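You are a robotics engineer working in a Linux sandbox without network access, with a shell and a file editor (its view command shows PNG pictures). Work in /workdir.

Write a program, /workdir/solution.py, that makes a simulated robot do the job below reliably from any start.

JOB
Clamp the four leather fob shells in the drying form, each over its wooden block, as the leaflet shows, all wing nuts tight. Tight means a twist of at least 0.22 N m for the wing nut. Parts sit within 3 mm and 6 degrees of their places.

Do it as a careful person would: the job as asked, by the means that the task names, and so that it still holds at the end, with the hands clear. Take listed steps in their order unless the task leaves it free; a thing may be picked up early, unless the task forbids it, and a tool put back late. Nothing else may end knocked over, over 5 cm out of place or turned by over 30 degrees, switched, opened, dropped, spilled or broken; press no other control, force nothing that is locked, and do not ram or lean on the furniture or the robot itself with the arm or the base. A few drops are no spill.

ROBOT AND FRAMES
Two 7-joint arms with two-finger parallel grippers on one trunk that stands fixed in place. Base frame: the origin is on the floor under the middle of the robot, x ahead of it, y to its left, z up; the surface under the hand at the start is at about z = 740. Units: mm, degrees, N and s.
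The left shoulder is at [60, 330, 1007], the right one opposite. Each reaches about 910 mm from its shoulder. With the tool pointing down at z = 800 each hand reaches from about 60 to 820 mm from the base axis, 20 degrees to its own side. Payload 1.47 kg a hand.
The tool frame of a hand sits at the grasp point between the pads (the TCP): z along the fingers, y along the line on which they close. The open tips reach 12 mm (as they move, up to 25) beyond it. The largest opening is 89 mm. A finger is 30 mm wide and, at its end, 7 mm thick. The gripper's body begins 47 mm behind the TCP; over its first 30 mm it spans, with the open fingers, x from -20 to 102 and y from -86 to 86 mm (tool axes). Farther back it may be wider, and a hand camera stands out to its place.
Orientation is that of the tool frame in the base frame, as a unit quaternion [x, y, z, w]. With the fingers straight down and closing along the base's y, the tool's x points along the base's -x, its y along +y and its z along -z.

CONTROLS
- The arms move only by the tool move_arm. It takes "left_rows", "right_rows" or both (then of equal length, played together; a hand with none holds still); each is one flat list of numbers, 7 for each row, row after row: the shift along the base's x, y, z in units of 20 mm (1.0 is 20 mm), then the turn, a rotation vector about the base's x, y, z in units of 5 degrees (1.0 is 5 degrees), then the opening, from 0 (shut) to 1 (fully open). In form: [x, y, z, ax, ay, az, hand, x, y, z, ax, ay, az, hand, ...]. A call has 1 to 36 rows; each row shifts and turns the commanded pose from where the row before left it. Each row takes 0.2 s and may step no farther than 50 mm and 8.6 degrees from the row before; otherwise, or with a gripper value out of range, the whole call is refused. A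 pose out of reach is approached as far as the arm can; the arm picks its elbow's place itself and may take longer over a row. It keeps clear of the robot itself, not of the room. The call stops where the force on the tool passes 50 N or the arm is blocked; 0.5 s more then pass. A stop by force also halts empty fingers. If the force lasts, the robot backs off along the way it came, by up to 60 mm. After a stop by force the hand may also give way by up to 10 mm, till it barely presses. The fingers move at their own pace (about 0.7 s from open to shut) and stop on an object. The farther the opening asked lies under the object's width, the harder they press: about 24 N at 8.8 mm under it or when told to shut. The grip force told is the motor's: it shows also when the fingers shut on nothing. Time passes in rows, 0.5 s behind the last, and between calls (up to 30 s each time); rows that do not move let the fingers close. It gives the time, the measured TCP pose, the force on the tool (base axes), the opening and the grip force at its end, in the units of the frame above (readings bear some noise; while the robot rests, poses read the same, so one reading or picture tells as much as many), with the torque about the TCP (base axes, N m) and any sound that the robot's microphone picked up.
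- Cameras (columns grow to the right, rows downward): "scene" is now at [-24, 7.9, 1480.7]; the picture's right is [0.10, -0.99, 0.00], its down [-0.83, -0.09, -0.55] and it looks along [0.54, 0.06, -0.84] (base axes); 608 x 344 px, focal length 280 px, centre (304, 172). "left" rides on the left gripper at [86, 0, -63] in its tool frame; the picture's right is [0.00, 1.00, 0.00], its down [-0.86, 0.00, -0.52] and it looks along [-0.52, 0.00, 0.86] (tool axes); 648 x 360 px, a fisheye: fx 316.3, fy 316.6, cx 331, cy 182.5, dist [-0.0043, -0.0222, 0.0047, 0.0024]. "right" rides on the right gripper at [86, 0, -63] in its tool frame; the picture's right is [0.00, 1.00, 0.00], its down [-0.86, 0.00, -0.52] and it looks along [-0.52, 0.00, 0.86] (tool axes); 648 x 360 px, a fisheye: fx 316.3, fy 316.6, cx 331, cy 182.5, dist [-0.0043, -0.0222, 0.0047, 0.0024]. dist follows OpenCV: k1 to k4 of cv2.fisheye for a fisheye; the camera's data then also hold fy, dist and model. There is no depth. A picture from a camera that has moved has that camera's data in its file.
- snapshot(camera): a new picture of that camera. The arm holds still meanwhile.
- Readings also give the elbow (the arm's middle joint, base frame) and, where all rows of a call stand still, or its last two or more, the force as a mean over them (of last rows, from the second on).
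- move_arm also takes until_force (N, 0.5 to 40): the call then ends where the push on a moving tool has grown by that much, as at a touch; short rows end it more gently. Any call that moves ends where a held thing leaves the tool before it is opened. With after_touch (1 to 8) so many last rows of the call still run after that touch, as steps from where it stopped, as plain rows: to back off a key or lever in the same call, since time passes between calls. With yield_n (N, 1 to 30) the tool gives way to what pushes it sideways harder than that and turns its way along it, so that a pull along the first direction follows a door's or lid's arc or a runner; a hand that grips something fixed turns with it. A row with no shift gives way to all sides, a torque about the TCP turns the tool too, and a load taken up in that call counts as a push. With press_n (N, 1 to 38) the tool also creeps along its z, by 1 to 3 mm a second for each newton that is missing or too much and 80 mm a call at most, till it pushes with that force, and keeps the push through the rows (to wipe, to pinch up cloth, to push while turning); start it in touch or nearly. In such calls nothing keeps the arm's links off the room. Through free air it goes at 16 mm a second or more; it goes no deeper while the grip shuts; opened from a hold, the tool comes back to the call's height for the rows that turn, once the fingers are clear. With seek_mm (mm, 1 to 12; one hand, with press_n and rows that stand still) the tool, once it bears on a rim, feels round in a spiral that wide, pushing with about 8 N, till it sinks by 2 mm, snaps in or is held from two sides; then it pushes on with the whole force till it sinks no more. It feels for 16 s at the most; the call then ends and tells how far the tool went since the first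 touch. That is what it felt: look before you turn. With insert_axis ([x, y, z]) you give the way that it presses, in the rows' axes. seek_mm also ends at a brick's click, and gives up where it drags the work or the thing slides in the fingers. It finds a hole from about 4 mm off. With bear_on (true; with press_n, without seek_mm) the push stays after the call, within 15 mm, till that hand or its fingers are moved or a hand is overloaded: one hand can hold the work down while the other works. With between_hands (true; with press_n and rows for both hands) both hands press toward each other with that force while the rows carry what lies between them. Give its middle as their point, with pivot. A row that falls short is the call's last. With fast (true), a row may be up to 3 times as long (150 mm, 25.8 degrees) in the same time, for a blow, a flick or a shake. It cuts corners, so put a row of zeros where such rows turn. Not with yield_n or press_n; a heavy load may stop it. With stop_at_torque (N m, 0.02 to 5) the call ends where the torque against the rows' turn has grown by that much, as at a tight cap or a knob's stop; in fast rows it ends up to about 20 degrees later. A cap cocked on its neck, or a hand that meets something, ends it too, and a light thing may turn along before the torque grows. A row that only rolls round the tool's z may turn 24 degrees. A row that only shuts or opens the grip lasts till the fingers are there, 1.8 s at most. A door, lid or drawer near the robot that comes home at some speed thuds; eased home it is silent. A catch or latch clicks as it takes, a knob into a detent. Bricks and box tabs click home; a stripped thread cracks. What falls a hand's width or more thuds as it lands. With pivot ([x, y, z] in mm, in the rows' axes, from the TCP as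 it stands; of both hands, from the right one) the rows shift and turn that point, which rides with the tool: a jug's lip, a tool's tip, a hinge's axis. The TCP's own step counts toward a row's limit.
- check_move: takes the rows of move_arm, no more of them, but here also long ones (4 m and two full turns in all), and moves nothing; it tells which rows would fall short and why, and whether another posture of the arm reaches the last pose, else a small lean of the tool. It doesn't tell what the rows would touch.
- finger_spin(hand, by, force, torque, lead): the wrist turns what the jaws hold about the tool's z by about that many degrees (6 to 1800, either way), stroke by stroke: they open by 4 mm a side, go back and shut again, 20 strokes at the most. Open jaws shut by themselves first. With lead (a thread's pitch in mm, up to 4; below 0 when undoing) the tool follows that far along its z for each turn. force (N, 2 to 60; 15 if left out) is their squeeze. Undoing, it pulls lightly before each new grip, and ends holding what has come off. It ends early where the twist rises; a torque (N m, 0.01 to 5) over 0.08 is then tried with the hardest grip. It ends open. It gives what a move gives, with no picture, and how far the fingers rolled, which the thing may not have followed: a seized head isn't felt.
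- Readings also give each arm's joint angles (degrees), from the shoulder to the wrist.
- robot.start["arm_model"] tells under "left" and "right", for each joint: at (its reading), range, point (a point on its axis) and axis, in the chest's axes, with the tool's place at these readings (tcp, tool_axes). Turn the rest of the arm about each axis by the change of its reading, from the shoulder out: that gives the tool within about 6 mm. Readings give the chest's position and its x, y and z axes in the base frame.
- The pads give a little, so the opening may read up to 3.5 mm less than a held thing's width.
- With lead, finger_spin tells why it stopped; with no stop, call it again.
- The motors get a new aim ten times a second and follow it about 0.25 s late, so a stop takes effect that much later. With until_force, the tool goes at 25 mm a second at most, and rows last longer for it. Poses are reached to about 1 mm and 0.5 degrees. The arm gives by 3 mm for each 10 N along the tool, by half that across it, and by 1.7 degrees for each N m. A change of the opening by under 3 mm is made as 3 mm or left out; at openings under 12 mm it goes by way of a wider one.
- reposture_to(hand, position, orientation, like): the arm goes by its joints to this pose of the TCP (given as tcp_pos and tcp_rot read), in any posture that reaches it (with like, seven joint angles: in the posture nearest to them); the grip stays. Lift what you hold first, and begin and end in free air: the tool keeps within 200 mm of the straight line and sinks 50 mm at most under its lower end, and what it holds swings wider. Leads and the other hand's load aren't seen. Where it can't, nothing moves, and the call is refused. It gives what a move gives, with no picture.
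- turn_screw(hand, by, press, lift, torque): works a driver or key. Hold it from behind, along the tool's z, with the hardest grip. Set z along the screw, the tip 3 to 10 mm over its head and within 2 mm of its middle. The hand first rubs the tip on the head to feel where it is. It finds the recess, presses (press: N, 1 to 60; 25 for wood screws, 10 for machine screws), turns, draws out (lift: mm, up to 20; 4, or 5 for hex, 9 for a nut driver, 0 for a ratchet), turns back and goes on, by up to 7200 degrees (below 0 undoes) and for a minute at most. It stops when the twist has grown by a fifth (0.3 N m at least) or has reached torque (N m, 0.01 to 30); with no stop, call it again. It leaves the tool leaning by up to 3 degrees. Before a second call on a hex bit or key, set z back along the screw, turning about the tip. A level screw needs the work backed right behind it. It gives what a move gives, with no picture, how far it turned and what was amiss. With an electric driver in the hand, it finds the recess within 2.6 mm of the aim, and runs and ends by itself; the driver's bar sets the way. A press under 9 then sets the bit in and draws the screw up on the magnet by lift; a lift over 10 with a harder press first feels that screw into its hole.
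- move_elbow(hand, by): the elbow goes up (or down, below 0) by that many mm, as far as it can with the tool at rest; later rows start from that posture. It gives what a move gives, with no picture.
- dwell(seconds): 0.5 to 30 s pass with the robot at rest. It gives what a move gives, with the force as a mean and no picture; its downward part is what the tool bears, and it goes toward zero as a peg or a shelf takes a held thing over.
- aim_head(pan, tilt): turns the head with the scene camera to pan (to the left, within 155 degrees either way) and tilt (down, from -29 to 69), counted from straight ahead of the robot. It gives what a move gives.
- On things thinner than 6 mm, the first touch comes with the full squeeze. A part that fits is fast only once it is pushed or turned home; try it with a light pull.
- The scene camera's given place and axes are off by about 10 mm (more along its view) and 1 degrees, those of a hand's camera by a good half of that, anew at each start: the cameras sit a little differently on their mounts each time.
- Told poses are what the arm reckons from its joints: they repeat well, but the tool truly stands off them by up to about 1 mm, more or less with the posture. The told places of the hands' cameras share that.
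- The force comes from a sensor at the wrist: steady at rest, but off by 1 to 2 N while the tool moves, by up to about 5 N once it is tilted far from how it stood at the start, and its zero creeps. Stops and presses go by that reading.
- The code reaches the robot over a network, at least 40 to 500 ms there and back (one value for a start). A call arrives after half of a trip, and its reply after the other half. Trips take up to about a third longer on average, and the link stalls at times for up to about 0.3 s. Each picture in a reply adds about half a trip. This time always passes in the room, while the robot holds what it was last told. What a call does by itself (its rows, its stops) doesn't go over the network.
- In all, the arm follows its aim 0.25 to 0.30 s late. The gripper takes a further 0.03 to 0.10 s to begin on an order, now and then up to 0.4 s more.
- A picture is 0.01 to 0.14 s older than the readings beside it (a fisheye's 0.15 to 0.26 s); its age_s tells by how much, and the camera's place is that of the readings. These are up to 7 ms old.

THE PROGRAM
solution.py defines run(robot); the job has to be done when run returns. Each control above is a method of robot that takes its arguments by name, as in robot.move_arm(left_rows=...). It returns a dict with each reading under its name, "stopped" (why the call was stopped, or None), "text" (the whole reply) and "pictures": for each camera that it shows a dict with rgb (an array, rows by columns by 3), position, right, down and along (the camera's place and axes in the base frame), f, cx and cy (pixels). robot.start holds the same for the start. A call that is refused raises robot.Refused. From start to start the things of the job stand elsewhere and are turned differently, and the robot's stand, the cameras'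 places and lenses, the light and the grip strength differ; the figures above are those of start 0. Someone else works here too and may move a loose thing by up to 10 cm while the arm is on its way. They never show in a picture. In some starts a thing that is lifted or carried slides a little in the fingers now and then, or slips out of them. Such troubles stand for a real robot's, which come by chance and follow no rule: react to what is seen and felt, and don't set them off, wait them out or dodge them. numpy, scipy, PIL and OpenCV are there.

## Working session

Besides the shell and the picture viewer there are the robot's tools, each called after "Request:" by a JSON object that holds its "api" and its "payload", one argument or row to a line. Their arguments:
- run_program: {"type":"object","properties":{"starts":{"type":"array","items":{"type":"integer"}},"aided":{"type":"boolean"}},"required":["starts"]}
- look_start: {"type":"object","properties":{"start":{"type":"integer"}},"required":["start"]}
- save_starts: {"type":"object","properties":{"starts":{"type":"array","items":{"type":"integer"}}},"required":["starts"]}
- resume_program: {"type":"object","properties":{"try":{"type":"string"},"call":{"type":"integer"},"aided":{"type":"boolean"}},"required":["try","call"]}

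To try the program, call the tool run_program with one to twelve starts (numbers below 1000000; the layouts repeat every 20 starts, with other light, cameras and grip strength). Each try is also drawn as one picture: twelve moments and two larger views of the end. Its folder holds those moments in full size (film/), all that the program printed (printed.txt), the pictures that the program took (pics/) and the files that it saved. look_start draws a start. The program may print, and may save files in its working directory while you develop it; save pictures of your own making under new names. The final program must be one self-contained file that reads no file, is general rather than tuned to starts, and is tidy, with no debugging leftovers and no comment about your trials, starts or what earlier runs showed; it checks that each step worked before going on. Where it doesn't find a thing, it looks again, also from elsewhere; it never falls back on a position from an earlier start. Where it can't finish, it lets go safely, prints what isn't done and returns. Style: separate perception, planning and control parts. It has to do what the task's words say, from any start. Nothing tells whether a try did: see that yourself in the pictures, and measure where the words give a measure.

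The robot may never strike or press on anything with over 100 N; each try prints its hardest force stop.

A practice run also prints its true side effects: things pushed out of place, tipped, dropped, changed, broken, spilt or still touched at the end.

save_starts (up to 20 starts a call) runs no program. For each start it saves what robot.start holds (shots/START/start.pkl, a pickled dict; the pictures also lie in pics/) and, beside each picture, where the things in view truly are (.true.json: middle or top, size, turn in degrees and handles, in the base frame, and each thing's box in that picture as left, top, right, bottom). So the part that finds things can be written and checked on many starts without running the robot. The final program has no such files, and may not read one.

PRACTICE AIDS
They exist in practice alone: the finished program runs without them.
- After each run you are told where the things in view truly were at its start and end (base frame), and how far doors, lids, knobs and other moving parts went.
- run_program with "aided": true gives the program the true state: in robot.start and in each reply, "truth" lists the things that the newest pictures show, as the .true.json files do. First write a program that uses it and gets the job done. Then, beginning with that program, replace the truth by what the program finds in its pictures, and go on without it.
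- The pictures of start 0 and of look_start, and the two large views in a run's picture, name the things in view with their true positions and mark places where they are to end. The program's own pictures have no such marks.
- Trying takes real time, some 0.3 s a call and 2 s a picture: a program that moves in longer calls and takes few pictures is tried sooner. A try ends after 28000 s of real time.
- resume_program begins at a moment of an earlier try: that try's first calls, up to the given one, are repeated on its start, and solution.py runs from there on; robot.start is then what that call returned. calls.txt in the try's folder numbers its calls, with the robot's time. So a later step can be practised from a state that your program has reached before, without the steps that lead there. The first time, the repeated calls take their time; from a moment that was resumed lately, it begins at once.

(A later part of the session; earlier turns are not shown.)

Request:
{"api": "run_program", "payload": {
  "starts": [100,101,102,103,104,105,106,107,108,109,110,111],
  "aided": true
}}

```text
start 100: the program ran to its end; ended at 748 s after 439 calls; force stops 0; side effects: none; picture: runs/013_start100/film.png
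truly, at the start (base frame, mm): drying form base middle [544.0, -43.0, 762.0], turned -95.0 degrees; oval form block middle [400.0, 147.0, 751.0], turned 6.0 degrees; square form block middle [275.0, 201.0, 752.0], turned 122.0 degrees; square form block middle [466.0, 210.0, 753.0], turned -88.0 degrees; oval form block middle [531.0, 177.0, 753.0], turned -36.0 degrees; oval leather shell middle [466.0, 325.0, 755.0], turned 90.0 degrees; square leather shell middle [722.0, 248.0, 749.0], turned 117.0 degrees; square leather shell middle [393.0, 325.0, 755.0], turned -90.0 degrees; oval leather shell middle [325.0, 430.0, 749.0], turned -92.0 degrees; clamp frame middle [330.0, -26.0, 759.0], turned -97.0 degrees; brass washer middle [334.0, -290.0, 756.0], turned 90.0 degrees; brass washer middle [398.0, -290.0, 756.0], turned 90.0 degrees; brass washer middle [462.0, -290.0, 756.0], turned 90.0 degrees; brass washer middle [526.0, -290.0, 756.0], turned 90.0 degrees; wing nut middle [415.0, -462.0, 748.0], turned 164.0 degrees; wing nut middle [398.0, -360.0, 757.0], turned 82.0 degrees
truly, at the end (base frame, mm): drying form base middle [544.0, -43.0, 762.0], turned -95.0 degrees; oval leather shell middle [507.0, -86.0, 765.0], turned -95.0 degrees; square leather shell middle [575.0, -91.0, 765.0], turned 85.0 degrees; square leather shell middle [513.0, 5.0, 765.0], turned -94.0 degrees; oval leather shell middle [581.0, 0.0, 765.0], turned 85.0 degrees; clamp frame middle [543.0, -43.0, 778.0], turned -94.0 degrees; brass washer middle [598.0, 62.0, 771.0], turned 122.0 degrees; brass washer middle [491.0, -147.0, 771.0], turned 119.0 degrees; brass washer middle [508.0, 69.0, 771.0], turned 139.0 degrees; brass washer middle [580.0, -154.0, 771.0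], turned 102.0 degrees; wing nut middle [415.0, -462.0, 748.0], turned 164.0 degrees; wing nut middle [398.0, -360.0, 757.0], turned 82.0 degrees; wing nut middle [462.0, -360.0, 757.0], turned 94.0 degrees; wing nut middle [681.0, -343.0, 748.0], turned 109.0 degrees; wing nut board middle [430.0, -330.0, 748.0], turned -90.0 degrees; fob shell board middle [430.0, 270.0, 743.0], turned -90.0 degrees
[258] Trying again, as the washer does not go into its place.
[326] Trying again, as the fingers closed to 26 mm, not 38 mm.
[338] Trying again, as the fingers closed to 26 mm, not 38 mm.
[350] Trying again, as the fingers closed to 26 mm, not 38 mm.
[362] Trying again, as the fingers closed to 15 mm, not 38 mm.
[374] Trying again, as the fingers closed to 0 mm, not 38 mm.
[385] Trying again, as the fingers closed to 16 mm, not 22 mm.
[397] Trying again, as the fingers closed to 20 mm, not 38 mm.
[410] Trying again, as the wing nut slipped out of the fingers.
[422] Trying again, as the fingers closed to 26 mm, not 38 mm.
[434] Trying again, as the fingers closed to 26 mm, not 38 mm.
[438] Stopping, as a wing nut could not be fitted.
[439] Not done: 4 of 4 wing nuts not fitted.
[439] Not done: 4 of 4 wing nuts not tightened.

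start 101: the program ran to its end; ended at 1761 s after 888 calls; force stops 0; side effects: none; picture: runs/013_start101/film.png
truly, at the start (base frame, mm): drying form base middle [480.0, -104.0, 762.0], turned -86.0 degrees; oval form block middle [343.0, 160.0, 753.0], turned 84.0 degrees; square form block middle [280.0, 101.0, 752.0], turned -82.0 degrees; square form block middle [420.0, 121.0, 753.0], turned 32.0 degrees; oval form block middle [538.0, 115.0, 752.0], turned 178.0 degrees; oval leather shell middle [416.0, 275.0, 755.0], turned 90.0 degrees; square leather shell middle [489.0, 275.0, 755.0], turned -90.0 degrees; square leather shell middle [343.0, 275.0, 755.0], turned -90.0 degrees; oval leather shell middle [269.0, 241.0, 755.0], turned 91.0 degrees; clamp frame middle [285.0, -88.0, 759.0], turned -94.0 degrees; brass washer middle [284.0, -340.0, 756.0], turned 90.0 degrees; brass washer middle [348.0, -340.0, 756.0], turned 90.0 degrees; brass washer middle [412.0, -340.0, 756.0], turned 90.0 degrees; brass washer middle [476.0, -340.0, 756.0], turned 90.0 degrees; wing nut middle [396.0, -518.0, 748.0], turned -151.0 degrees; wing nut middle [348.0, -410.0, 757.0], turned 82.0 degrees
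truly, at the end (base frame, mm): drying form base middle [476.0, -105.0, 762.0], turned -86.0 degrees; oval leather shell middle [446.0, -152.0, 764.0], turned -85.0 degrees; square leather shell middle [513.0, -147.0, 764.0], turned -85.0 degrees; square leather shell middle [439.0, -63.0, 764.0], turned -86.0 degrees; oval leather shell middle [507.0, -57.0, 764.0], turned 94.0 degrees; clamp frame middle [476.0, -106.0, 778.0], turned -86.0 degrees; brass washer middle [513.0, 6.0, 771.0], turned 135.0 degrees; brass washer middle [440.0, -216.0, 770.0], turned 99.0 degrees; brass washer middle [423.0, -1.0, 771.0], turned 125.0 degrees; brass washer middle [529.0, -209.0, 770.0], turned 117.0 degrees; wing nut middle [439.0, -216.0, 783.0], turned 44.0 degrees; wing nut middle [422.0, -1.0, 784.0], turned 132.0 degrees; wing nut middle [529.0, -209.0, 783.0], turned 39.0 degrees; wing nut middle [512.0, 6.0, 784.0], turned 66.0 degrees; wing nut board middle [380.0, -380.0, 748.0], turned -90.0 degrees; yellow duster middle [591.0, 434.0, 750.0], its own corners [[732.0, 357.0, 741.0], [666.0, 542.0, 741.0], [487.0, 536.0, 743.0], [481.0, 360.0, 741.0]], 58% lying open
[64] Trying again, as the left arm fell short (out of reach).
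[887] Stopping, as the fingers closed to 4 mm, not 38 mm.
[888] Not done: 1 of 4 wing nuts not tightened.

start 102: the program ran to its end; ended at 935 s after 540 calls; force stops 0; side effects: pressed on wallx- with the arm or base; picture: runs/013_start102/film.png
truly, at the start (base frame, mm): drying form base middle [476.0, 31.0, 762.0], turned -84.0 degrees; oval form block middle [398.0, 295.0, 753.0], turned 99.0 degrees; square form block middle [233.0, 320.0, 753.0], turned -124.0 degrees; square form block middle [332.0, 242.0, 751.0], turned 169.0 degrees; oval form block middle [488.0, 246.0, 752.0], turned 114.0 degrees; oval leather shell middle [416.0, 425.0, 755.0], turned 90.0 degrees; square leather shell middle [514.0, 446.0, 755.0], turned 95.0 degrees; square leather shell middle [343.0, 425.0, 755.0], turned -90.0 degrees; oval leather shell middle [270.0, 425.0, 755.0], turned -90.0 degrees; clamp frame middle [288.0, 44.0, 759.0], turned -83.0 degrees; brass washer middle [284.0, -190.0, 756.0], turned 90.0 degrees; brass washer middle [348.0, -190.0, 756.0], turned 90.0 degrees; brass washer middle [412.0, -190.0, 756.0], turned 90.0 degrees; brass washer middle [476.0, -190.0, 756.0], turned 90.0 degrees; wing nut middle [488.0, -271.0, 754.0], turned 75.0 degrees; wing nut middle [348.0, -260.0, 757.0], turned 82.0 degrees
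truly, at the end (base frame, mm): drying form base middle [474.0, 30.0, 762.0], turned -84.0 degrees; oval leather shell middle [445.0, -18.0, 765.0], turned -85.0 degrees; square leather shell middle [512.0, -11.0, 765.0], turned 95.0 degrees; square leather shell middle [436.0, 72.0, 765.0], turned -84.0 degrees; oval leather shell middle [504.0, 79.0, 765.0], turned 95.0 degrees; clamp frame middle [475.0, 30.0, 778.0], turned -85.0 degrees; brass washer middle [509.0, 143.0, 771.0], turned 102.0 degrees; brass washer middle [440.0, -81.0, 771.0], turned 110.0 degrees; brass washer middle [419.0, 133.0, 771.0], turned 119.0 degrees; brass washer middle [529.0, -72.0, 771.0], turned 109.0 degrees; wing nut middle [691.0, -340.0, 751.0], turned 27.0 degrees; wing nut middle [419.0, 133.0, 784.0], turned -19.0 degrees; wing nut middle [529.0, -73.0, 785.0], turned -108.0 degrees; wing nut middle [379.0, -344.0, 748.0], turned -177.0 degrees; wing nut board middle [380.0, -226.0, 748.0], turned -89.0 degrees; fob shell board middle [380.0, 370.0, 743.0], turned -90.0 degrees
[306] Trying again, as the fingers closed to 27 mm, not 38 mm.
[484] Trying again, as the right arm fell short (stopped in row 17 (right hand): the arm was blocked; the commanded pose is now the measured one).
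[489] Trying again, as the right arm fell short (stopped in row 8 (right hand): the arm was blocked (forearm on something outside); the commanded pose is now the measured one).
[494] Trying again, as the right arm fell short (stopped in row 6 (right hand): the arm was blocked (forearm on something outside); the commanded pose is now the measured one).
[499] Trying again, as the right arm fell short (stopped in row 7 (right hand): the arm was blocked (forearm on something outside); the commanded pose is now the measured one).
[504] Trying again, as the right arm fell short (stopped in row 10 (right hand): the arm was blocked (forearm on something outside); the commanded pose is now the measured one).
[509] Trying again, as the right arm fell short (stopped in row 13 (right hand): the arm was blocked (forearm on something outside); the commanded pose is now the measured one).
[514] Trying again, as the right arm fell short (stopped in row 16 (right hand): the arm was blocked (forearm on something outside); the commanded pose is now the measured one).
[519] Trying again, as the right arm fell short (stopped in row 20 (right hand): the arm was blocked (forearm on something outside); the commanded pose is now the measured one).
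[530] Trying again, as the fingers closed to 12 mm, not 22 mm.
[535] Trying again, as the right arm fell short (stopped in row 13 (right hand): the arm was blocked (forearm on something outside); the commanded pose is now the measured one).
[539] Stopping, as a wing nut could not be fitted.
[540] The hands may not be clear, as the right arm fell short (stopped in row 11 (right hand): the arm was blocked (forearm on something outside); the commanded pose is now the measured one).
[540] Not done: 2 of 4 wing nuts not fitted.
[540] Not done: 4 of 4 wing nuts not tightened.

start 103: the program ran to its end; ended at 1007 s after 565 calls; force stops 0; side effects: none; picture: runs/013_start103/film.png
truly, at the start (base frame, mm): drying form base middle [590.0, 53.0, 762.0], turned -89.0 degrees; oval form block middle [457.0, 236.0, 751.0], turned 171.0 degrees; square form block middle [424.0, 320.0, 753.0], turned -20.0 degrees; square form block middle [525.0, 306.0, 753.0], turned -85.0 degrees; oval form block middle [593.0, 284.0, 753.0], turned 152.0 degrees; oval leather shell middle [518.0, 421.0, 755.0], turned 93.0 degrees; square leather shell middle [715.0, 415.0, 749.0], turned 8.0 degrees; square leather shell middle [445.0, 417.0, 755.0], turned -87.0 degrees; oval leather shell middle [373.0, 413.0, 755.0], turned -87.0 degrees; clamp frame middle [381.0, 60.0, 759.0], turned -84.0 degrees; brass washer middle [384.0, -190.0, 756.0], turned 90.0 degrees; brass washer middle [448.0, -190.0, 756.0], turned 90.0 degrees; brass washer middle [512.0, -190.0, 756.0], turned 90.0 degrees; brass washer middle [576.0, -190.0, 756.0], turned 90.0 degrees; wing nut middle [440.0, -343.0, 748.0], turned -121.0 degrees; wing nut middle [448.0, -260.0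, 757.0], turned 82.0 degrees
truly, at the end (base frame, mm): drying form base middle [589.0, 52.0, 762.0], turned -90.0 degrees; oval leather shell middle [555.0, 7.0, 765.0], turned -90.0 degrees; square leather shell middle [624.0, 8.0, 765.0], turned -90.0 degrees; square leather shell middle [555.0, 97.0, 765.0], turned -90.0 degrees; oval leather shell middle [623.0, 97.0, 765.0], turned 91.0 degrees; clamp frame middle [589.0, 52.0, 778.0], turned -90.0 degrees; brass washer middle [634.0, 160.0, 771.0], turned 119.0 degrees; brass washer middle [545.0, -56.0, 771.0], turned 87.0 degrees; brass washer middle [544.0, 161.0, 771.0], turned 124.0 degrees; brass washer middle [635.0, -55.0, 771.0], turned 104.0 degrees; wing nut middle [729.0, -224.0, 751.0], turned 159.0 degrees; wing nut middle [543.0, 160.0, 785.0], turned -5.0 degrees; wing nut middle [635.0, -55.0, 785.0], turned -109.0 degrees; wing nut middle [647.0, -379.0, 751.0], turned -173.0 degrees; wing nut board middle [480.0, -230.0, 748.0], turned -90.0 degrees; fob shell board middle [485.0, 364.0, 743.0], turned -87.0 degrees
[450] Trying again, as the right arm fell short (stopped in row 36 (right hand): the arm was blocked; the commanded pose is now the measured one).
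[464] Trying again, as the fingers closed to 26 mm, not 38 mm.
[476] Trying again, as the fingers closed to 0 mm, not 38 mm.
[488] Trying again, as the fingers closed to 27 mm, not 38 mm.
[498] Trying again, as something is under the fingers.
[510] Trying again, as the fingers closed to 27 mm, not 38 mm.
[522] Trying again, as the fingers closed to 0 mm, not 38 mm.
[564] Stopping, as a wing nut could not be fitted.
[565] Not done: 2 of 4 wing nuts not fitted.
[565] Not done: 4 of 4 wing nuts not tightened.

start 104: the program ran to its end; ended at 1689 s after 822 calls; force stops 0; side effects: none; picture: runs/013_start104/film.png
truly, at the start (base frame, mm): drying form base middle [629.0, 103.0, 762.0], turned -94.0 degrees; oval form block middle [560.0, 289.0, 750.0], turned -180.0 degrees; square form block middle [577.0, 389.0, 753.0], turned -44.0 degrees; square form block middle [502.0, 336.0, 753.0], turned 90.0 degrees; oval form block middle [657.0, 392.0, 753.0], turned 68.0 degrees; oval leather shell middle [566.0, 475.0, 755.0], turned 90.0 degrees; square leather shell middle [708.0, 494.0, 752.0], turned 12.0 degrees; square leather shell middle [494.0, 475.0, 755.0], turned -90.0 degrees; oval leather shell middle [579.0, 635.0, 749.0], turned 74.0 degrees; clamp frame middle [431.0, 96.0, 759.0], turned -93.0 degrees; brass washer middle [434.0, -140.0, 756.0], turned 90.0 degrees; brass washer middle [498.0, -140.0, 756.0], turned 90.0 degrees; brass washer middle [562.0, -140.0, 756.0], turned 90.0 degrees; brass washer middle [626.0, -140.0, 756.0], turned 90.0 degrees; wing nut middle [450.0, -299.0, 748.0], turned 63.0 degrees; wing nut middle [498.0, -210.0, 757.0], turned 82.0 degrees
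truly, at the end (base frame, mm): drying form base middle [627.0, 103.0, 762.0], turned -95.0 degrees; oval leather shell middle [591.0, 60.0, 764.0], turned -94.0 degrees; square leather shell middle [598.0, 150.0, 765.0], turned -95.0 degrees; square leather shell middle [658.0, 55.0, 764.0], turned -94.0 degrees; oval leather shell middle [666.0, 145.0, 765.0], turned 85.0 degrees; clamp frame middle [628.0, 103.0, 778.0], turned -95.0 degrees; brass washer middle [681.0, 207.0, 771.0], turned 131.0 degrees; brass washer middle [574.0, -1.0, 771.0], turned 99.0 degrees; brass washer middle [592.0, 214.0, 771.0], turned 112.0 degrees; brass washer middle [664.0, -8.0, 770.0], turned 67.0 degrees; wing nut middle [681.0, 207.0, 784.0], turned 111.0 degrees; wing nut middle [591.0, 214.0, 784.0], turned -113.0 degrees; wing nut middle [664.0, -8.0, 783.0], turned 31.0 degrees; wing nut middle [574.0, -1.0, 784.0], turned 88.0 degrees; fob shell board middle [530.0, 420.0, 743.0], turned -90.0 degrees; wing nut board middle [531.0, -181.0, 748.0], turned -90.0 degrees
[87] Trying again, as the oval block slipped out of the fingers.
[821] Stopping, as a wing nut could not be fitted.
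[822] Not done: 1 of 4 wing nuts not fitted.
[822] Not done: 4 of 4 wing nuts not tightened.

start 105: the program ran to its end; ended at 629 s after 303 calls; force stops 0; side effects: none; picture: runs/013_start105/film.png
truly, at the start (base frame, mm): drying form base middle [679.0, -20.0, 762.0], turned -97.0 degrees; oval form block middle [551.0, 196.0, 753.0], turned 34.0 degrees; square form block middle [452.0, 142.0, 751.0], turned 143.0 degrees; square form block middle [634.0, 181.0, 753.0], turned -149.0 degrees; oval form block middle [721.0, 226.0, 753.0], turned 34.0 degrees; oval leather shell middle [616.0, 325.0, 755.0], turned 90.0 degrees; square leather shell middle [728.0, 322.0, 755.0], turned -75.0 degrees; square leather shell middle [543.0, 325.0, 755.0], turned -90.0 degrees; oval leather shell middle [428.0, 339.0, 754.0], turned 35.0 degrees; clamp frame middle [488.0, -33.0, 759.0], turned -94.0 degrees; brass washer middle [484.0, -290.0, 756.0], turned 90.0 degrees; brass washer middle [548.0, -290.0, 756.0], turned 90.0 degrees; brass washer middle [612.0, -290.0, 756.0], turned 90.0 degrees; brass washer middle [676.0, -290.0, 756.0], turned 90.0 degrees; wing nut middle [438.0, -370.0, 747.0], turned -55.0 degrees; wing nut middle [548.0, -360.0, 757.0], turned 82.0 degrees
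truly, at the end (base frame, mm): drying form base middle [653.0, -17.0, 762.0], turned -97.0 degrees; oval leather shell middle [614.0, -57.0, 765.0], turned -96.0 degrees; square leather shell middle [682.0, -65.0, 765.0], turned -97.0 degrees; square leather shell middle [625.0, 31.0, 765.0], turned -97.0 degrees; oval leather shell middle [693.0, 23.0, 765.0], turned 83.0 degrees; clamp frame middle [489.0, -33.0, 759.0], turned -94.0 degrees; brass washer middle [484.0, -290.0, 756.0], turned 90.0 degrees; brass washer middle [548.0, -290.0, 756.0], turned 90.0 degrees; brass washer middle [612.0, -290.0, 756.0], turned 90.0 degrees; brass washer middle [676.0, -290.0, 756.0], turned 90.0 degrees; wing nut middle [438.0, -370.0, 747.0], turned -55.0 degrees; wing nut middle [548.0, -360.0, 757.0], turned 82.0 degrees; wing nut middle [612.0, -360.0, 757.0], turned 94.0 degrees; wing nut middle [669.0, -210.0, 748.0], turned 42.0 degrees; fob shell board middle [580.0, 270.0, 743.0], turned -90.0 degrees; wing nut board middle [580.0, -330.0, 748.0], turned -90.0 degrees
[64] Trying again, as the oval block slipped out of the fingers.
[180] Trying again, as the oval shell slipped out of the fingers.
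[246] Trying again, as something is under the fingers.
[258] Trying again, as the fingers closed to 0 mm, not 77 mm.
[302] Stopping, as the left arm fell short (out of reach).
[303] Not done: 1 of 1 frame not fitted.
[303] Not done: 4 of 4 washers not fitted.
[303] Not done: 4 of 4 wing nuts not fitted.
[303] Not done: 4 of 4 wing nuts not tightened.

start 106: the program ran to its end; ended at 1247 s after 749 calls; force stops 0; side effects: none; picture: runs/013_start106/film.png
truly, at the start (base frame, mm): drying form base middle [513.0, 63.0, 762.0], turned -87.0 degrees; oval form block middle [387.0, 285.0, 753.0], turned -166.0 degrees; square form block middle [586.0, 325.0, 752.0], turned -78.0 degrees; square form block middle [466.0, 310.0, 753.0], turned -88.0 degrees; oval form block middle [618.0, 250.0, 747.0], turned 96.0 degrees; oval leather shell middle [466.0, 425.0, 755.0], turned 90.0 degrees; square leather shell middle [595.0, 416.0, 753.0], turned 93.0 degrees; square leather shell middle [393.0, 425.0, 755.0], turned -90.0 degrees; oval leather shell middle [266.0, 459.0, 753.0], turned -136.0 degrees; clamp frame middle [324.0, 70.0, 759.0], turned -94.0 degrees; brass washer middle [334.0, -190.0, 756.0], turned 90.0 degrees; brass washer middle [398.0, -190.0, 756.0], turned 90.0 degrees; brass washer middle [462.0, -190.0, 756.0], turned 90.0 degrees; brass washer middle [526.0, -190.0, 756.0], turned 90.0 degrees; wing nut middle [513.0, -292.0, 754.0], turned 30.0 degrees; wing nut middle [398.0, -260.0, 757.0], turned 82.0 degrees
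truly, at the end (base frame, mm): drying form base middle [510.0, 62.0, 762.0], turned -87.0 degrees; oval leather shell middle [479.0, 17.0, 764.0], turned -87.0 degrees; square leather shell middle [546.0, 19.0, 764.0], turned 93.0 degrees; square leather shell middle [475.0, 106.0, 765.0], turned -87.0 degrees; oval leather shell middle [543.0, 110.0, 765.0], turned 92.0 degrees; clamp frame middle [510.0, 63.0, 778.0], turned -87.0 degrees; brass washer middle [550.0, 173.0, 771.0], turned 124.0 degrees; brass washer middle [471.0, -47.0, 771.0], turned 99.0 degrees; brass washer middle [460.0, 168.0, 771.0], turned 116.0 degrees; brass washer middle [562.0, -43.0, 771.0], turned 110.0 degrees; wing nut middle [549.0, 173.0, 784.0], turned 143.0 degrees; wing nut middle [471.0, -48.0, 784.0], turned 41.0 degrees; wing nut middle [459.0, 168.0, 784.0], turned -171.0 degrees; wing nut middle [561.0, -43.0, 784.0], turned 65.0 degrees; fob shell board middle [430.0, 370.0, 743.0], turned -90.0 degrees; wing nut board middle [431.0, -228.0, 748.0], turned -90.0 degrees
[748] Stopping, as the fingers closed to 4 mm, not 38 mm.
[749] Not done: 4 of 4 wing nuts not tightened.

start 107: the program ran to its end; ended at 1468 s after 928 calls; force stops 0; side effects: none; picture: runs/013_start107/film.png
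truly, at the start (base frame, mm): drying form base middle [591.0, 46.0, 762.0], turned -95.0 degrees; oval form block middle [446.0, 270.0, 753.0], turned -113.0 degrees; square form block middle [332.0, 222.0, 747.0], turned 166.0 degrees; square form block middle [503.0, 260.0, 753.0], turned 92.0 degrees; oval form block middle [762.0, 386.0, 747.0], turned -58.0 degrees; oval leather shell middle [517.0, 425.0, 755.0], turned 90.0 degrees; square leather shell middle [635.0, 299.0, 754.0], turned 110.0 degrees; square leather shell middle [444.0, 425.0, 755.0], turned -90.0 degrees; oval leather shell middle [324.0, 423.0, 754.0], turned 46.0 degrees; clamp frame middle [399.0, 54.0, 759.0], turned -87.0 degrees; brass washer middle [384.0, -190.0, 756.0], turned 90.0 degrees; brass washer middle [448.0, -190.0, 756.0], turned 90.0 degrees; brass washer middle [512.0, -190.0, 756.0], turned 90.0 degrees; brass washer middle [576.0, -190.0, 756.0], turned 90.0 degrees; wing nut middle [330.0, -160.0, 748.0], turned 8.0 degrees; wing nut middle [448.0, -260.0, 757.0], turned 82.0 degrees
truly, at the end (base frame, mm): drying form base middle [587.0, 47.0, 762.0], turned -96.0 degrees; oval leather shell middle [549.0, 6.0, 764.0], turned -94.0 degrees; square leather shell middle [616.0, -1.0, 764.0], turned 85.0 degrees; square leather shell middle [557.0, 94.0, 764.0], turned -96.0 degrees; oval leather shell middle [626.0, 88.0, 764.0], turned 85.0 degrees; clamp frame middle [588.0, 46.0, 778.0], turned -96.0 degrees; brass washer middle [642.0, 150.0, 771.0], turned 130.0 degrees; brass washer middle [532.0, -56.0, 770.0], turned 95.0 degrees; brass washer middle [553.0, 159.0, 771.0], turned 110.0 degrees; brass washer middle [621.0, -65.0, 770.0], turned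 88.0 degrees; wing nut middle [531.0, -56.0, 783.0], turned 52.0 degrees; wing nut middle [552.0, 159.0, 784.0], turned 89.0 degrees; wing nut middle [621.0, -65.0, 783.0], turned 27.0 degrees; wing nut middle [642.0, 150.0, 784.0], turned 18.0 degrees; fob shell board middle [480.0, 370.0, 743.0], turned -90.0 degrees; wing nut board middle [480.0, -231.0, 748.0], turned -90.0 degrees
[927] The shells are clamped and all wing nuts are tight.

start 108: the program ran to its end; ended at 1621 s after 947 calls; force stops 0; side effects: none; picture: runs/013_start108/film.png
truly, at the start (base frame, mm): drying form base middle [592.0, 71.0, 762.0], turned -97.0 degrees; oval form block middle [444.0, 299.0, 753.0], turned 83.0 degrees; square form block middle [387.0, 237.0, 751.0], turned -22.0 degrees; square form block middle [530.0, 259.0, 753.0], turned 77.0 degrees; oval form block middle [637.0, 305.0, 752.0], turned 45.0 degrees; oval leather shell middle [518.0, 414.0, 755.0], turned 89.0 degrees; square leather shell middle [591.0, 413.0, 755.0], turned -91.0 degrees; square leather shell middle [445.0, 414.0, 755.0], turned -91.0 degrees; oval leather shell middle [322.0, 435.0, 753.0], turned 79.0 degrees; clamp frame middle [375.0, 68.0, 759.0], turned -94.0 degrees; brass washer middle [379.0, -197.0, 756.0], turned 92.0 degrees; brass washer middle [443.0, -195.0, 756.0], turned 92.0 degrees; brass washer middle [507.0, -193.0, 756.0], turned 92.0 degrees; brass washer middle [571.0, -191.0, 756.0], turned 92.0 degrees; wing nut middle [388.0, -119.0, 748.0], turned -71.0 degrees; wing nut middle [445.0, -265.0, 757.0], turned 84.0 degrees
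truly, at the end (base frame, mm): drying form base middle [589.0, 88.0, 762.0], turned -100.0 degrees; oval leather shell middle [548.0, 49.0, 764.0], turned -100.0 degrees; square leather shell middle [615.0, 38.0, 764.0], turned -100.0 degrees; square leather shell middle [563.0, 138.0, 764.0], turned -100.0 degrees; oval leather shell middle [630.0, 126.0, 764.0], turned 80.0 degrees; clamp frame middle [589.0, 88.0, 778.0], turned -100.0 degrees; brass washer middle [527.0, -10.0, 770.0], turned 125.0 degrees; brass washer middle [563.0, 202.0, 771.0], turned 125.0 degrees; brass washer middle [616.0, -26.0, 770.0], turned 90.0 degrees; brass washer middle [651.0, 188.0, 771.0], turned 153.0 degrees; wing nut middle [562.0, 202.0, 784.0], turned 179.0 degrees; wing nut middle [651.0, 187.0, 784.0], turned -28.0 degrees; wing nut middle [526.0, -11.0, 783.0], turned 20.0 degrees; wing nut middle [615.0, -26.0, 783.0], turned -39.0 degrees; wing nut board middle [457.0, -338.0, 748.0], turned -102.0 degrees; fob shell board middle [481.0, 359.0, 743.0], turned -91.0 degrees
[868] Trying again, as the wing nut slipped out of the fingers.
[884] Trying again, as the wing nut slipped out of the fingers.
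[902] Trying again, as the left arm fell short (stopped in row 3 (left hand): the held thing left the tool; the commanded pose is now the measured one).
[923] Trying again, as the form was not seen.
[946] Stopping, as a wing nut could not be fitted.
[947] Not done: 1 of 4 wing nuts not fitted.
[947] Not done: 1 of 4 wing nuts not tightened.

start 109: the program ran to its end; ended at 1982 s after 953 calls; force stops 0; side effects: none; picture: runs/013_start109/film.png
truly, at the start (base frame, mm): drying form base middle [543.0, 68.0, 762.0], turned -84.0 degrees; oval form block middle [382.0, 246.0, 752.0], turned -82.0 degrees; square form block middle [301.0, 278.0, 753.0], turned 174.0 degrees; square form block middle [478.0, 290.0, 753.0], turned 2.0 degrees; oval form block middle [568.0, 261.0, 753.0], turned 101.0 degrees; oval leather shell middle [466.0, 425.0, 755.0], turned 90.0 degrees; square leather shell middle [645.0, 369.0, 749.0], turned 62.0 degrees; square leather shell middle [393.0, 425.0, 755.0], turned -90.0 degrees; oval leather shell middle [293.0, 384.0, 755.0], turned 41.0 degrees; clamp frame middle [331.0, 48.0, 759.0], turned -89.0 degrees; brass washer middle [334.0, -190.0, 756.0], turned 90.0 degrees; brass washer middle [398.0, -190.0, 756.0], turned 90.0 degrees; brass washer middle [462.0, -190.0, 756.0], turned 90.0 degrees; brass washer middle [526.0, -190.0, 756.0], turned 90.0 degrees; wing nut middle [391.0, -370.0, 748.0], turned -118.0 degrees; wing nut middle [398.0, -260.0, 757.0], turned 82.0 degrees
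truly, at the end (base frame, mm): drying form base middle [541.0, 68.0, 762.0], turned -84.0 degrees; oval leather shell middle [512.0, 20.0, 764.0], turned -84.0 degrees; square leather shell middle [580.0, 27.0, 764.0], turned -84.0 degrees; square leather shell middle [503.0, 108.0, 764.0], turned -84.0 degrees; oval leather shell middle [571.0, 115.0, 764.0], turned 96.0 degrees; clamp frame middle [541.0, 67.0, 778.0], turned -85.0 degrees; brass washer middle [508.0, -43.0, 770.0], turned 126.0 degrees; brass washer middle [486.0, 171.0, 771.0], turned 126.0 degrees; brass washer middle [597.0, -35.0, 770.0], turned 100.0 degrees; wing nut middle [507.0, -44.0, 783.0], turned 2.0 degrees; wing nut middle [486.0, 171.0, 784.0], turned 138.0 degrees; wing nut middle [597.0, -35.0, 783.0], turned 56.0 degrees; fob shell board middle [430.0, 370.0, 743.0], turned -90.0 degrees; wing nut board middle [430.0, -230.0, 748.0], turned -90.0 degrees; yellow duster middle [641.0, 584.0, 750.0], its own corners [[782.0, 507.0, 741.0], [716.0, 692.0, 741.0], [537.0, 686.0, 743.0], [531.0, 510.0, 741.0]], 58% lying open
[310] Trying again, as a wing nut is out of reach.
[318] Trying again, as a wing nut is out of reach.
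[326] Trying again, as a wing nut is out of reach.
[334] Trying again, as a wing nut is out of reach.
[342] Trying again, as a wing nut is out of reach.
[350] Trying again, as a wing nut is out of reach.
[358] Trying again, as a wing nut is out of reach.
[643] Trying again, as the wing nut slipped out of the fingers.
[655] Trying again, as the fingers closed to 0 mm, not 38 mm.
[667] Trying again, as the fingers closed to 26 mm, not 38 mm.
[679] Trying again, as the fingers closed to 26 mm, not 38 mm.
[952] Stopping, as a wing nut is not seen on its stud.
[953] Not done: 1 of 4 wing nuts not fitted.
[953] Not done: 1 of 4 wing nuts not tightened.

start 110: the program ran to its end; ended at 2047 s after 958 calls; force stops 0; side effects: none; picture: runs/013_start110/film.png
truly, at the start (base frame, mm): drying form base middle [598.0, -59.0, 762.0], turned -88.0 degrees; oval form block middle [439.0, 158.0, 753.0], turned -40.0 degrees; square form block middle [454.0, 446.0, 747.0], turned 4.0 degrees; square form block middle [514.0, 206.0, 753.0], turned -89.0 degrees; oval form block middle [629.0, 153.0, 752.0], turned -84.0 degrees; oval leather shell middle [516.0, 322.0, 755.0], turned 89.0 degrees; square leather shell middle [613.0, 333.0, 755.0], turned -53.0 degrees; square leather shell middle [443.0, 323.0, 755.0], turned -91.0 degrees; oval leather shell middle [317.0, 258.0, 753.0], turned 50.0 degrees; clamp frame middle [385.0, -21.0, 759.0], turned -92.0 degrees; brass washer middle [384.0, -290.0, 756.0], turned 90.0 degrees; brass washer middle [448.0, -290.0, 756.0], turned 90.0 degrees; brass washer middle [512.0, -290.0, 756.0], turned 90.0 degrees; brass washer middle [576.0, -290.0, 756.0], turned 90.0 degrees; wing nut middle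 [307.0, -316.0, 748.0], turned -164.0 degrees; wing nut middle [448.0, -360.0, 757.0], turned 82.0 degrees
truly, at the end (base frame, mm): drying form base middle [595.0, -61.0, 762.0], turned -89.0 degrees; oval leather shell middle [563.0, -107.0, 764.0], turned -87.0 degrees; square leather shell middle [632.0, -105.0, 764.0], turned 92.0 degrees; square leather shell middle [561.0, -17.0, 764.0], turned -88.0 degrees; oval leather shell middle [629.0, -16.0, 764.0], turned 92.0 degrees; clamp frame middle [596.0, -61.0, 778.0], turned -89.0 degrees; brass washer middle [638.0, 48.0, 771.0], turned 120.0 degrees; brass washer middle [554.0, -170.0, 770.0], turned 93.0 degrees; brass washer middle [548.0, 46.0, 771.0], turned 118.0 degrees; brass washer middle [644.0, -167.0, 770.0], turned 106.0 degrees; wing nut middle [553.0, -170.0, 783.0], turned 108.0 degrees; wing nut middle [548.0, 46.0, 784.0], turned 95.0 degrees; wing nut middle [643.0, -168.0, 783.0], turned 42.0 degrees; wing nut middle [638.0, 48.0, 784.0], turned 44.0 degrees; fob shell board middle [479.0, 267.0, 743.0], turned -91.0 degrees; wing nut board middle [480.0, -330.0, 748.0], turned -90.0 degrees
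[454] Trying again, as the fingers closed to 26 mm, not 38 mm.
[467] Trying again, as the fingers closed to 0 mm, not 38 mm.
[957] Stopping, as a wing nut is not seen on its stud.
[958] Not done: 1 of 4 wing nuts not fitted.
[958] Not done: 1 of 4 wing nuts not tightened.

start 111: the program ran to its end; ended at 71 s after 25 calls; force stops 0; side effects: pressed on wallx- with the arm or base; picture: runs/013_start111/film.png
truly, at the start (base frame, mm): drying form base middle [471.0, 45.0, 762.0], turned -94.0 degrees; oval form block middle [345.0, 283.0, 753.0], turned 179.0 degrees; square form block middle [259.0, 334.0, 753.0], turned -82.0 degrees; square form block middle [414.0, 296.0, 753.0], turned -91.0 degrees; oval form block middle [674.0, 378.0, 747.0], turned -69.0 degrees; oval leather shell middle [419.0, 411.0, 755.0], turned 87.0 degrees; square leather shell middle [540.0, 319.0, 753.0], turned 175.0 degrees; square leather shell middle [347.0, 414.0, 755.0], turned -93.0 degrees; oval leather shell middle [246.0, 490.0, 753.0], turned 106.0 degrees; clamp frame middle [298.0, 84.0, 759.0], turned -88.0 degrees; brass washer middle [284.0, -190.0, 756.0], turned 90.0 degrees; brass washer middle [348.0, -190.0, 756.0], turned 90.0 degrees; brass washer middle [412.0, -190.0, 756.0], turned 90.0 degrees; brass washer middle [476.0, -190.0, 756.0], turned 90.0 degrees; wing nut middle [272.0, -92.0, 748.0], turned 0.0 degrees; wing nut middle [348.0, -260.0, 757.0], turned 82.0 degrees
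truly, at the end (base frame, mm): drying form base middle [471.0, 45.0, 762.0], turned -94.0 degrees; oval form block middle [345.0, 283.0, 753.0], turned 179.0 degrees; square form block middle [259.0, 334.0, 753.0], turned -82.0 degrees; square form block middle [414.0, 296.0, 753.0], turned -91.0 degrees; oval form block middle [674.0, 378.0, 747.0], turned -69.0 degrees; oval leather shell middle [419.0, 411.0, 755.0], turned 87.0 degrees; square leather shell middle [540.0, 319.0, 753.0], turned 175.0 degrees; square leather shell middle [347.0, 414.0, 755.0], turned -93.0 degrees; oval leather shell middle [246.0, 490.0, 753.0], turned 106.0 degrees; clamp frame middle [298.0, 85.0, 759.0], turned -88.0 degrees; brass washer middle [284.0, -190.0, 756.0], turned 90.0 degrees; brass washer middle [348.0, -190.0, 756.0], turned 90.0 degrees; brass washer middle [412.0, -190.0, 756.0], turned 90.0 degrees; brass washer middle [476.0, -190.0, 756.0], turned 90.0 degrees; wing nut middle [272.0, -92.0, 748.0], turned 0.0 degrees; wing nut middle [348.0, -260.0, 757.0], turned 82.0 degrees
[24] Stopping, as the right arm fell short (stopped in row 3 (right hand): the arm was blocked; the commanded pose is now the measured one).
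[25] The hands may not be clear, as the right arm fell short (stopped in row 3 (right hand): the arm was blocked (forearm on something outside); the commanded pose is now the measured one).
[25] Not done: 4 of 4 blocks not fitted.
[25] Not done: 4 of 4 shells not fitted.
[25] Not done: 1 of 1 frame not fitted.
[25] Not done: 4 of 4 washers not fitted.
[25] Not done: 4 of 4 wing nuts not fitted.
[25] Not done: 4 of 4 wing nuts not tightened.
```

```bash
cd /workdir; for s in 101 107 108 109 110 106; do echo == $s; awk '/== tighten/{p=1} p' runs/013_start$s/log.txt | grep -E "== screw|screwed|\] nut|SETBACK|DONE|CURVE|END" | sed 's/TRUE.*//; s/real .*//; s/ tilt 0.0//; s/== screw wing nut/\n S/; s/^\[\([0-9]*\) [0-9]*\] //; s/nut \[ *[-0-9.]* *[-0-9.]* *\([0-9.]*\)\] yaw \([-0-9.]*\) \(q[0-9.]*\).*/z\1 y\2 \3/; s/CURVE //; s/ gap /g/' | paste -sd'|' | sed 's/| S/\n S/g' | cut -c1-900; done
```

```text
== 101

 S [108.  45.] 0.12 |z17.8 y-41.6 q0.83|z16.2 y-79.4 q0.84|z15.5 y147.8 q0.80|screwed 531|
 S [-108.  -45.] 0.12 |z17.2 y164.2 q0.77|z16.3 y-55.7 q0.71|screwed 221|
 S [108. -45.] 0.12 |z18.6 y0.4 q0.75|z16.1 y-77.7 q0.83|z16.6 y174.9 q0.68|screwed 545|
 S [-108.   45.] 0.12 |z17.6 y-166.5 q0.71|z16.1 y-160.7 q0.67|screwed 354|
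 S [108.  45.] 0.33 |z15.9 y147.9 q0.78|z15.7 y129.7 q0.82|screwed 23|
 S [-108.  -45.] 0.33 |nut [-107.5  -45.    16. ] yaw -55.9 q0.73 [ 0.6 -1.5 36.4]  |z16.8 y-114.2 q0.62|screwed 63|
 S [108. -45.] 0.33 |z16.6 y174.8 q0.66|SETBACK in sight_nut a wing nut is not seen on its stud|
 S [108. -45.] 0.33 |nut [108.1 -45.5  17. ] yaw 144.8 q0.69 [-0.6 -0.4 34.7]  |z16.7 y129.3 q0.81|screwed 18|
 S [-108.   45.] 0.33 |z16.2 y-161.1 q0.66|z16.3 y151.4 q0.76|screwed 49|
 S [108.  45.] 0.33 |z16.1 y129.6 q0.81|z15.8 y124.6 q0.81|screwed 6|
 S [-108.  -45.] 0.33 |z16.6 y-114.1 q0.64|SETBACK in stroke the fingers closed to 4 mm, not 38 mm|
 S [-108.  -45.] 0.33 |SETBACK in sight_nut a wing nut is not seen on its stud|
 S [-108.  -45.] 0.33 |z16.7 y-142.9 q0.64|SETBACK in sight_nut a wing nut is not seen on its stud|
 S [-108.  -45.] 0.33 |z16.7 y-140.2 q0.65|SETBACK in stroke the fingers closed to 4 mm, not 38 mm|END 
== 107

 S [108.  45.] 0.12 |z17.9 y-8.8 q0.72|z16.4 y-59.8 q0.85|nut [107.3  43.2  16. ] yaw 147.8 q0.82 [-2.3 -0.6 35.7]  |screwed 564|
 S [-108.  -45.] 0.12 |nut [-108.7  -46.    18. ] yaw -159.3 q0.71 [ 0.6  2.1 32.7]  |nut [-108.6  -46.    17. ] yaw -82.1 q0.79 [ 0.4  0.4 35.6]  |screwed 284|
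 S [108. -45.] 0.12 |z18.2 y-51.9 q0.82|z16.3 y-123.4 q0.78|z16.5 y-169.3 q0.62|screwed 477|
 S [-108.   45.] 0.12 |z17.5 y-26.9 q0.78|z16.9 y-159.0 q0.62|screwed 132|
 S [108.  45.] 0.33 |z16.3 y147.9 q0.81|z16.1 y128.6 q0.81|screwed 20|
 S [-108.  -45.] 0.33 |z16.6 y-82.4 q0.79|z16.8 y-137.3 q0.61|screwed 55|
 S [108. -45.] 0.33 |z16.3 y-169.6 q0.63|z16.2 y147.3 q0.72|screwed 44|
 S [-108.   45.] 0.33 |z16.4 y-159.3 q0.63|z16.7 y155.3 q0.78|screwed 47|
 S [108.  45.] 0.33 |z16.7 y128.8 q0.64|z16.6 y123.1 q0.64|screwed 5|
 S [-108.  -45.] 0.33 |nut [-108.3  -45.9   17. ] yaw -137.3 q0.63 [ 1.4  0.8 34.6]  |z17.1 y-164.2 q0.68|screwed 29|
 S [108. -45.] 0.33 |z16.2 y147.3 q0.73|z16.4 y147.6 q0.72|screwed 1|
 S [-108.   45.] 0.33 |z16.7 y155.1 q0.77|nut [-108.5   43.9   17. ] yaw 134.2 q0.82 [ 0.4  0.4 34.9]  |screwed 22|
 S [108.  45.] 0.33 |z16.9 y123.1 q0.64|z16.9 y122.5 q0.64|screwed 2|
 S [-108.  -45.] 0.33 |nut [-108.3  -46.1   17. ] yaw -164.4 q0.65 [ 0.7  0.6 34.8]  |nut [-108.4  -46.2   17. ] yaw -175.8 q0.69 [ 0.3  0.5 35.1]  |screwed 13|
 S [108. -45.] 0.33 |z16.3 y147.7 q0.70|z16.5 y148.0 q0.72|screwed 2|
 S [-108.   45.] 0.33 |z16.9 y134.1 q0.80|nut [-108.6   43.9   17. ] yaw 127.7 q0.81 [ 0.   0.5 35.4]  |screwed 9|DONE tighten |z17.2 y127.6 q0.81|-4.5 -0.28g38.0|-9.5 -0.05g38.0|-14.8 -0.10g38.0|-19.5 -0.13g38.0|-24.9 -0.11g38.0|-29.8 -0.10g38.0|-34.8 -0.09g38.0|-39.8 -0.06g38.0|-44.8 -0.07g38.0|-49.9 -0.06g38.0|-46.0 0.00g38.0|-41.8 0.01g38.0|-38.1 0.00g38.0|-34.4 0.03g38.0|-30.1 0.05g38.0|-26.0 0.04g38.0|-21.9 0.05g38.0|-18.0 0.10g38.0|-14.1 0.10g38.0|-10.3 0.17g38.0|-6.1 0.15g38.0|-2.4 0.01g38.0|1.8 0.17g38.0|5.4 0.29g38.0|9.7 0.33g38.0|13.6 0.22g38.0|17.4 0.36g38.0|21.8 0.23g38.0|25.9 0.13g38.0|30.0 0.08g37.5|34.4 -0.12g36.8|38.1 -0.18g36.3|42.3 -0.29g35.2|46.5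 -0.29g34.0|50.5 -0.36g32.9|END 
== 108

 S [108.  45.] 0.12 |z18.6 y-119.9 q0.70|z15.9 y88.9 q0.75|screwed 511|
 S [-108.  -45.] 0.12 |z17.4 y-98.5 q0.62|z17.2 y-36.3 q0.79|screwed 298|
 S [108. -45.] 0.12 |z17.9 y138.6 q0.81|z16.6 y163.1 q0.75|screwed 336|
 S [-108.   45.] 0.12 |z16.8 y-97.2 q0.63|z17.1 y99.0 q0.81|screwed 165|
 S [108.  45.] 0.33 |nut [106.4  44.6  16. ] yaw 89.1 q0.76 [-0.4  0.4 35.8]  |z16.4 y71.6 q0.74|screwed 23|
 S [-108.  -45.] 0.33 |z17.4 y-36.0 q0.78|z17.2 y-81.4 q0.82|screwed 48|
 S [108. -45.] 0.33 |z16.6 y162.7 q0.71|z16.5 y119.4 q0.81|screwed 47|
 S [-108.   45.] 0.33 |z17.2 y99.1 q0.78|z16.7 y59.8 q0.62|screwed 44|
 S [108.  45.] 0.33 |z17.1 y72.1 q0.61|SETBACK in sight_nut a wing nut is not seen on its stud|
 S [108.  45.] 0.33 |z17.1 y-107.9 q0.64|SETBACK in sight_nut a wing nut is not seen on its stud|SETBACK in follow the wing nut slipped out of the fingers|SETBACK in follow the wing nut slipped out of the fingers|SETBACK in follow the left arm fell short (stopped in row 3 (left hand): the held thing left the tool; the commanded pose is now the measured one)|SETBACK in follow the wing nut slipped out of the fingers|SETBACK in insert the form was not seen|SETBACK in follow the wing nut slipped out of the fingers|END 
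== 109

 S [108.  45.] 0.12 |z17.8 y-36.6 q0.77|z16.1 y-130.2 q0.71|nut [107.1  44.7  16. ] yaw 148.0 q0.71 [-1.2  0.  36.2]  |screwed 535|
 S [-108.  -45.] 0.12 |z17.5 y136.7 q0.80|nut [-108.6  -45.6   17. ] yaw -80.3 q0.82 [-0.5 -0.1 34.4]  |screwed 218|
 S [108. -45.] 0.12 |z18.1 y118.1 q0.83|z16.6 y128.6 q0.81|screwed 350|
 S [-108.   45.] 0.12 |z17.8 y116.5 q0.83|z16.8 y-124.3 q0.70|screwed 241|
 S [108.  45.] 0.33 |z16.2 y148.4 q0.78|z16.4 y129.8 q0.82|screwed 23|
 S [-108.  -45.] 0.33 |z17.1 y-80.2 q0.81|z16.8 y-138.5 q0.67|screwed 65|
 S [108. -45.] 0.33 |z16.6 y128.5 q0.80|z16.2 y86.9 q0.80|screwed 46|
 S [-108.   45.] 0.33 |z16.9 y-124.5 q0.65|z16.6 y-174.6 q0.68|screwed 53|
 S [108.  45.] 0.33 |z16.4 y130.0 q0.82|SETBACK in stroke the fingers closed to 4 mm, not 38 mm|
 S [108.  45.] 0.33 |SETBACK in sight_nut a wing nut is not seen on its stud|
 S [108.  45.] 0.33 |z16.4 y143.6 q0.73|SETBACK in stroke the fingers closed to 4 mm, not 38 mm|
 S [108.  45.] 0.33 |SETBACK in sight_nut a wing nut is not seen on its stud|END 
== 110

 S [108.  45.] 0.12 |z18.4 y-118.3 q0.74|z15.8 y153.7 q0.78|screwed 449|
 S [-108.  -45.] 0.12 |z16.9 y124.9 q0.69|z16.4 y-86.6 q0.58|screwed 212|
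 S [108. -45.] 0.12 |z17.7 y174.7 q0.79|z16.9 y-141.7 q0.66|screwed 316|
 S [-108.   45.] 0.12 |z17.5 y63.1 q0.71|z16.8 y-155.9 q0.68|screwed 220|
 S [108.  45.] 0.33 |z15.9 y153.8 q0.79|z15.9 y128.9 q0.83|screwed 29|
 S [-108.  -45.] 0.33 |z16.4 y-86.2 q0.61|z16.5 y-142.2 q0.63|screwed 57|
 S [108. -45.] 0.33 |nut [107.9 -46.   17. ] yaw -142.0 q0.67 [-0.6  0.3 35.1]  |z16.6 y177.1 q0.73|screwed 44|
 S [-108.   45.] 0.33 |z16.7 y-156.1 q0.66|z16.9 y149.7 q0.79|screwed 57|
 S [108.  45.] 0.33 |nut [107.1  43.4  16. ] yaw 128.9 q0.81 [-0.3  0.5 37.8]  |z15.9 y124.1 q0.82|screwed 6|
 S [-108.  -45.] 0.33 |z16.7 y-142.2 q0.63|z16.7 y-162.8 q0.70|screwed 22|
 S [108. -45.] 0.33 |z16.6 y177.0 q0.68|SETBACK in sight_nut a wing nut is not seen on its stud|
 S [108. -45.] 0.33 |z16.9 y-159.2 q0.65|z16.5 y-173.5 q0.67|screwed 17|
 S [-108.   45.] 0.33 |z16.8 y149.7 q0.79|z16.9 y132.2 q0.82|screwed 19|
 S [108.  45.] 0.33 |z16.2 y124.1 q0.82|SETBACK in sight_nut a wing nut is not seen on its stud|
 S [108.  45.] 0.33 |z16.3 y133.1 q0.83|nut [107.2  43.4  16. ] yaw 130.1 q0.82 [ 0.2  0.3 35.8]  |screwed 5|
 S [-108.  -45.] 0.33 |z16.9 y-163.1 q0.66|SETBACK in stroke the fingers closed to 4 mm, not 38 mm|
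 S [-108.  -45.] 0.33 |SETBACK in sight_nut a wing nut is not seen on its stud|
 S [-108.  -45.] 0.33 |z16.4 y-143.4 q0.63|z16.6 y-176.3 q0.70|screwed 35|
 S [108. -45.] 0.33 |z16.6 y-173.5 q0.65|SETBACK in stroke the fingers closed to 4 mm, not 38 mm|
 S [108. -45.] 0.33 |SETBACK in sight_nut a wing nut is not seen on its stud|
 S [108. -45.] 0.33 |nut [108.2 -46.   17. ] yaw -160.1 q0.63 [-0.5 -1.2 35.8]  |SETBACK in stroke the fingers closed to 4 mm, not 38 mm|
 S [108. -45.] 0.33 |SETBACK in sight_nut a wing nut is not seen on its stud|END 
== 106

 S [108.  45.] 0.12 |z17.7 y-173.7 q0.69|z16.4 y118.4 q0.83|screwed 428|
 S [-108.  -45.] 0.12 |z17.4 y138.3 q0.79|z16.9 y-83.4 q0.79|screwed 222|
 S [108. -45.] 0.12 |z17.8 y122.3 q0.78|z16.4 y128.1 q0.73|screwed 357|
 S [-108.   45.] 0.12 |z17.2 y-109.9 q0.66|z16.7 y49.6 q0.63|screwed 200|
 S [108.  45.] 0.33 |z17.1 y118.7 q0.82|SETBACK in stroke the fingers closed to 4 mm, not 38 mm|
 S [108.  45.] 0.33 |z17.4 y62.8 q0.50|SETBACK in stroke the fingers closed to 4 mm, not 38 mm|
 S [108.  45.] 0.33 |z17.2 y52.5 q0.53|SETBACK in stroke the fingers closed to 4 mm, not 38 mm|
 S [108.  45.] 0.33 |z17.3 y61.7 q0.52|SETBACK in stroke the fingers closed to 4 mm, not 38 mm|END 
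```

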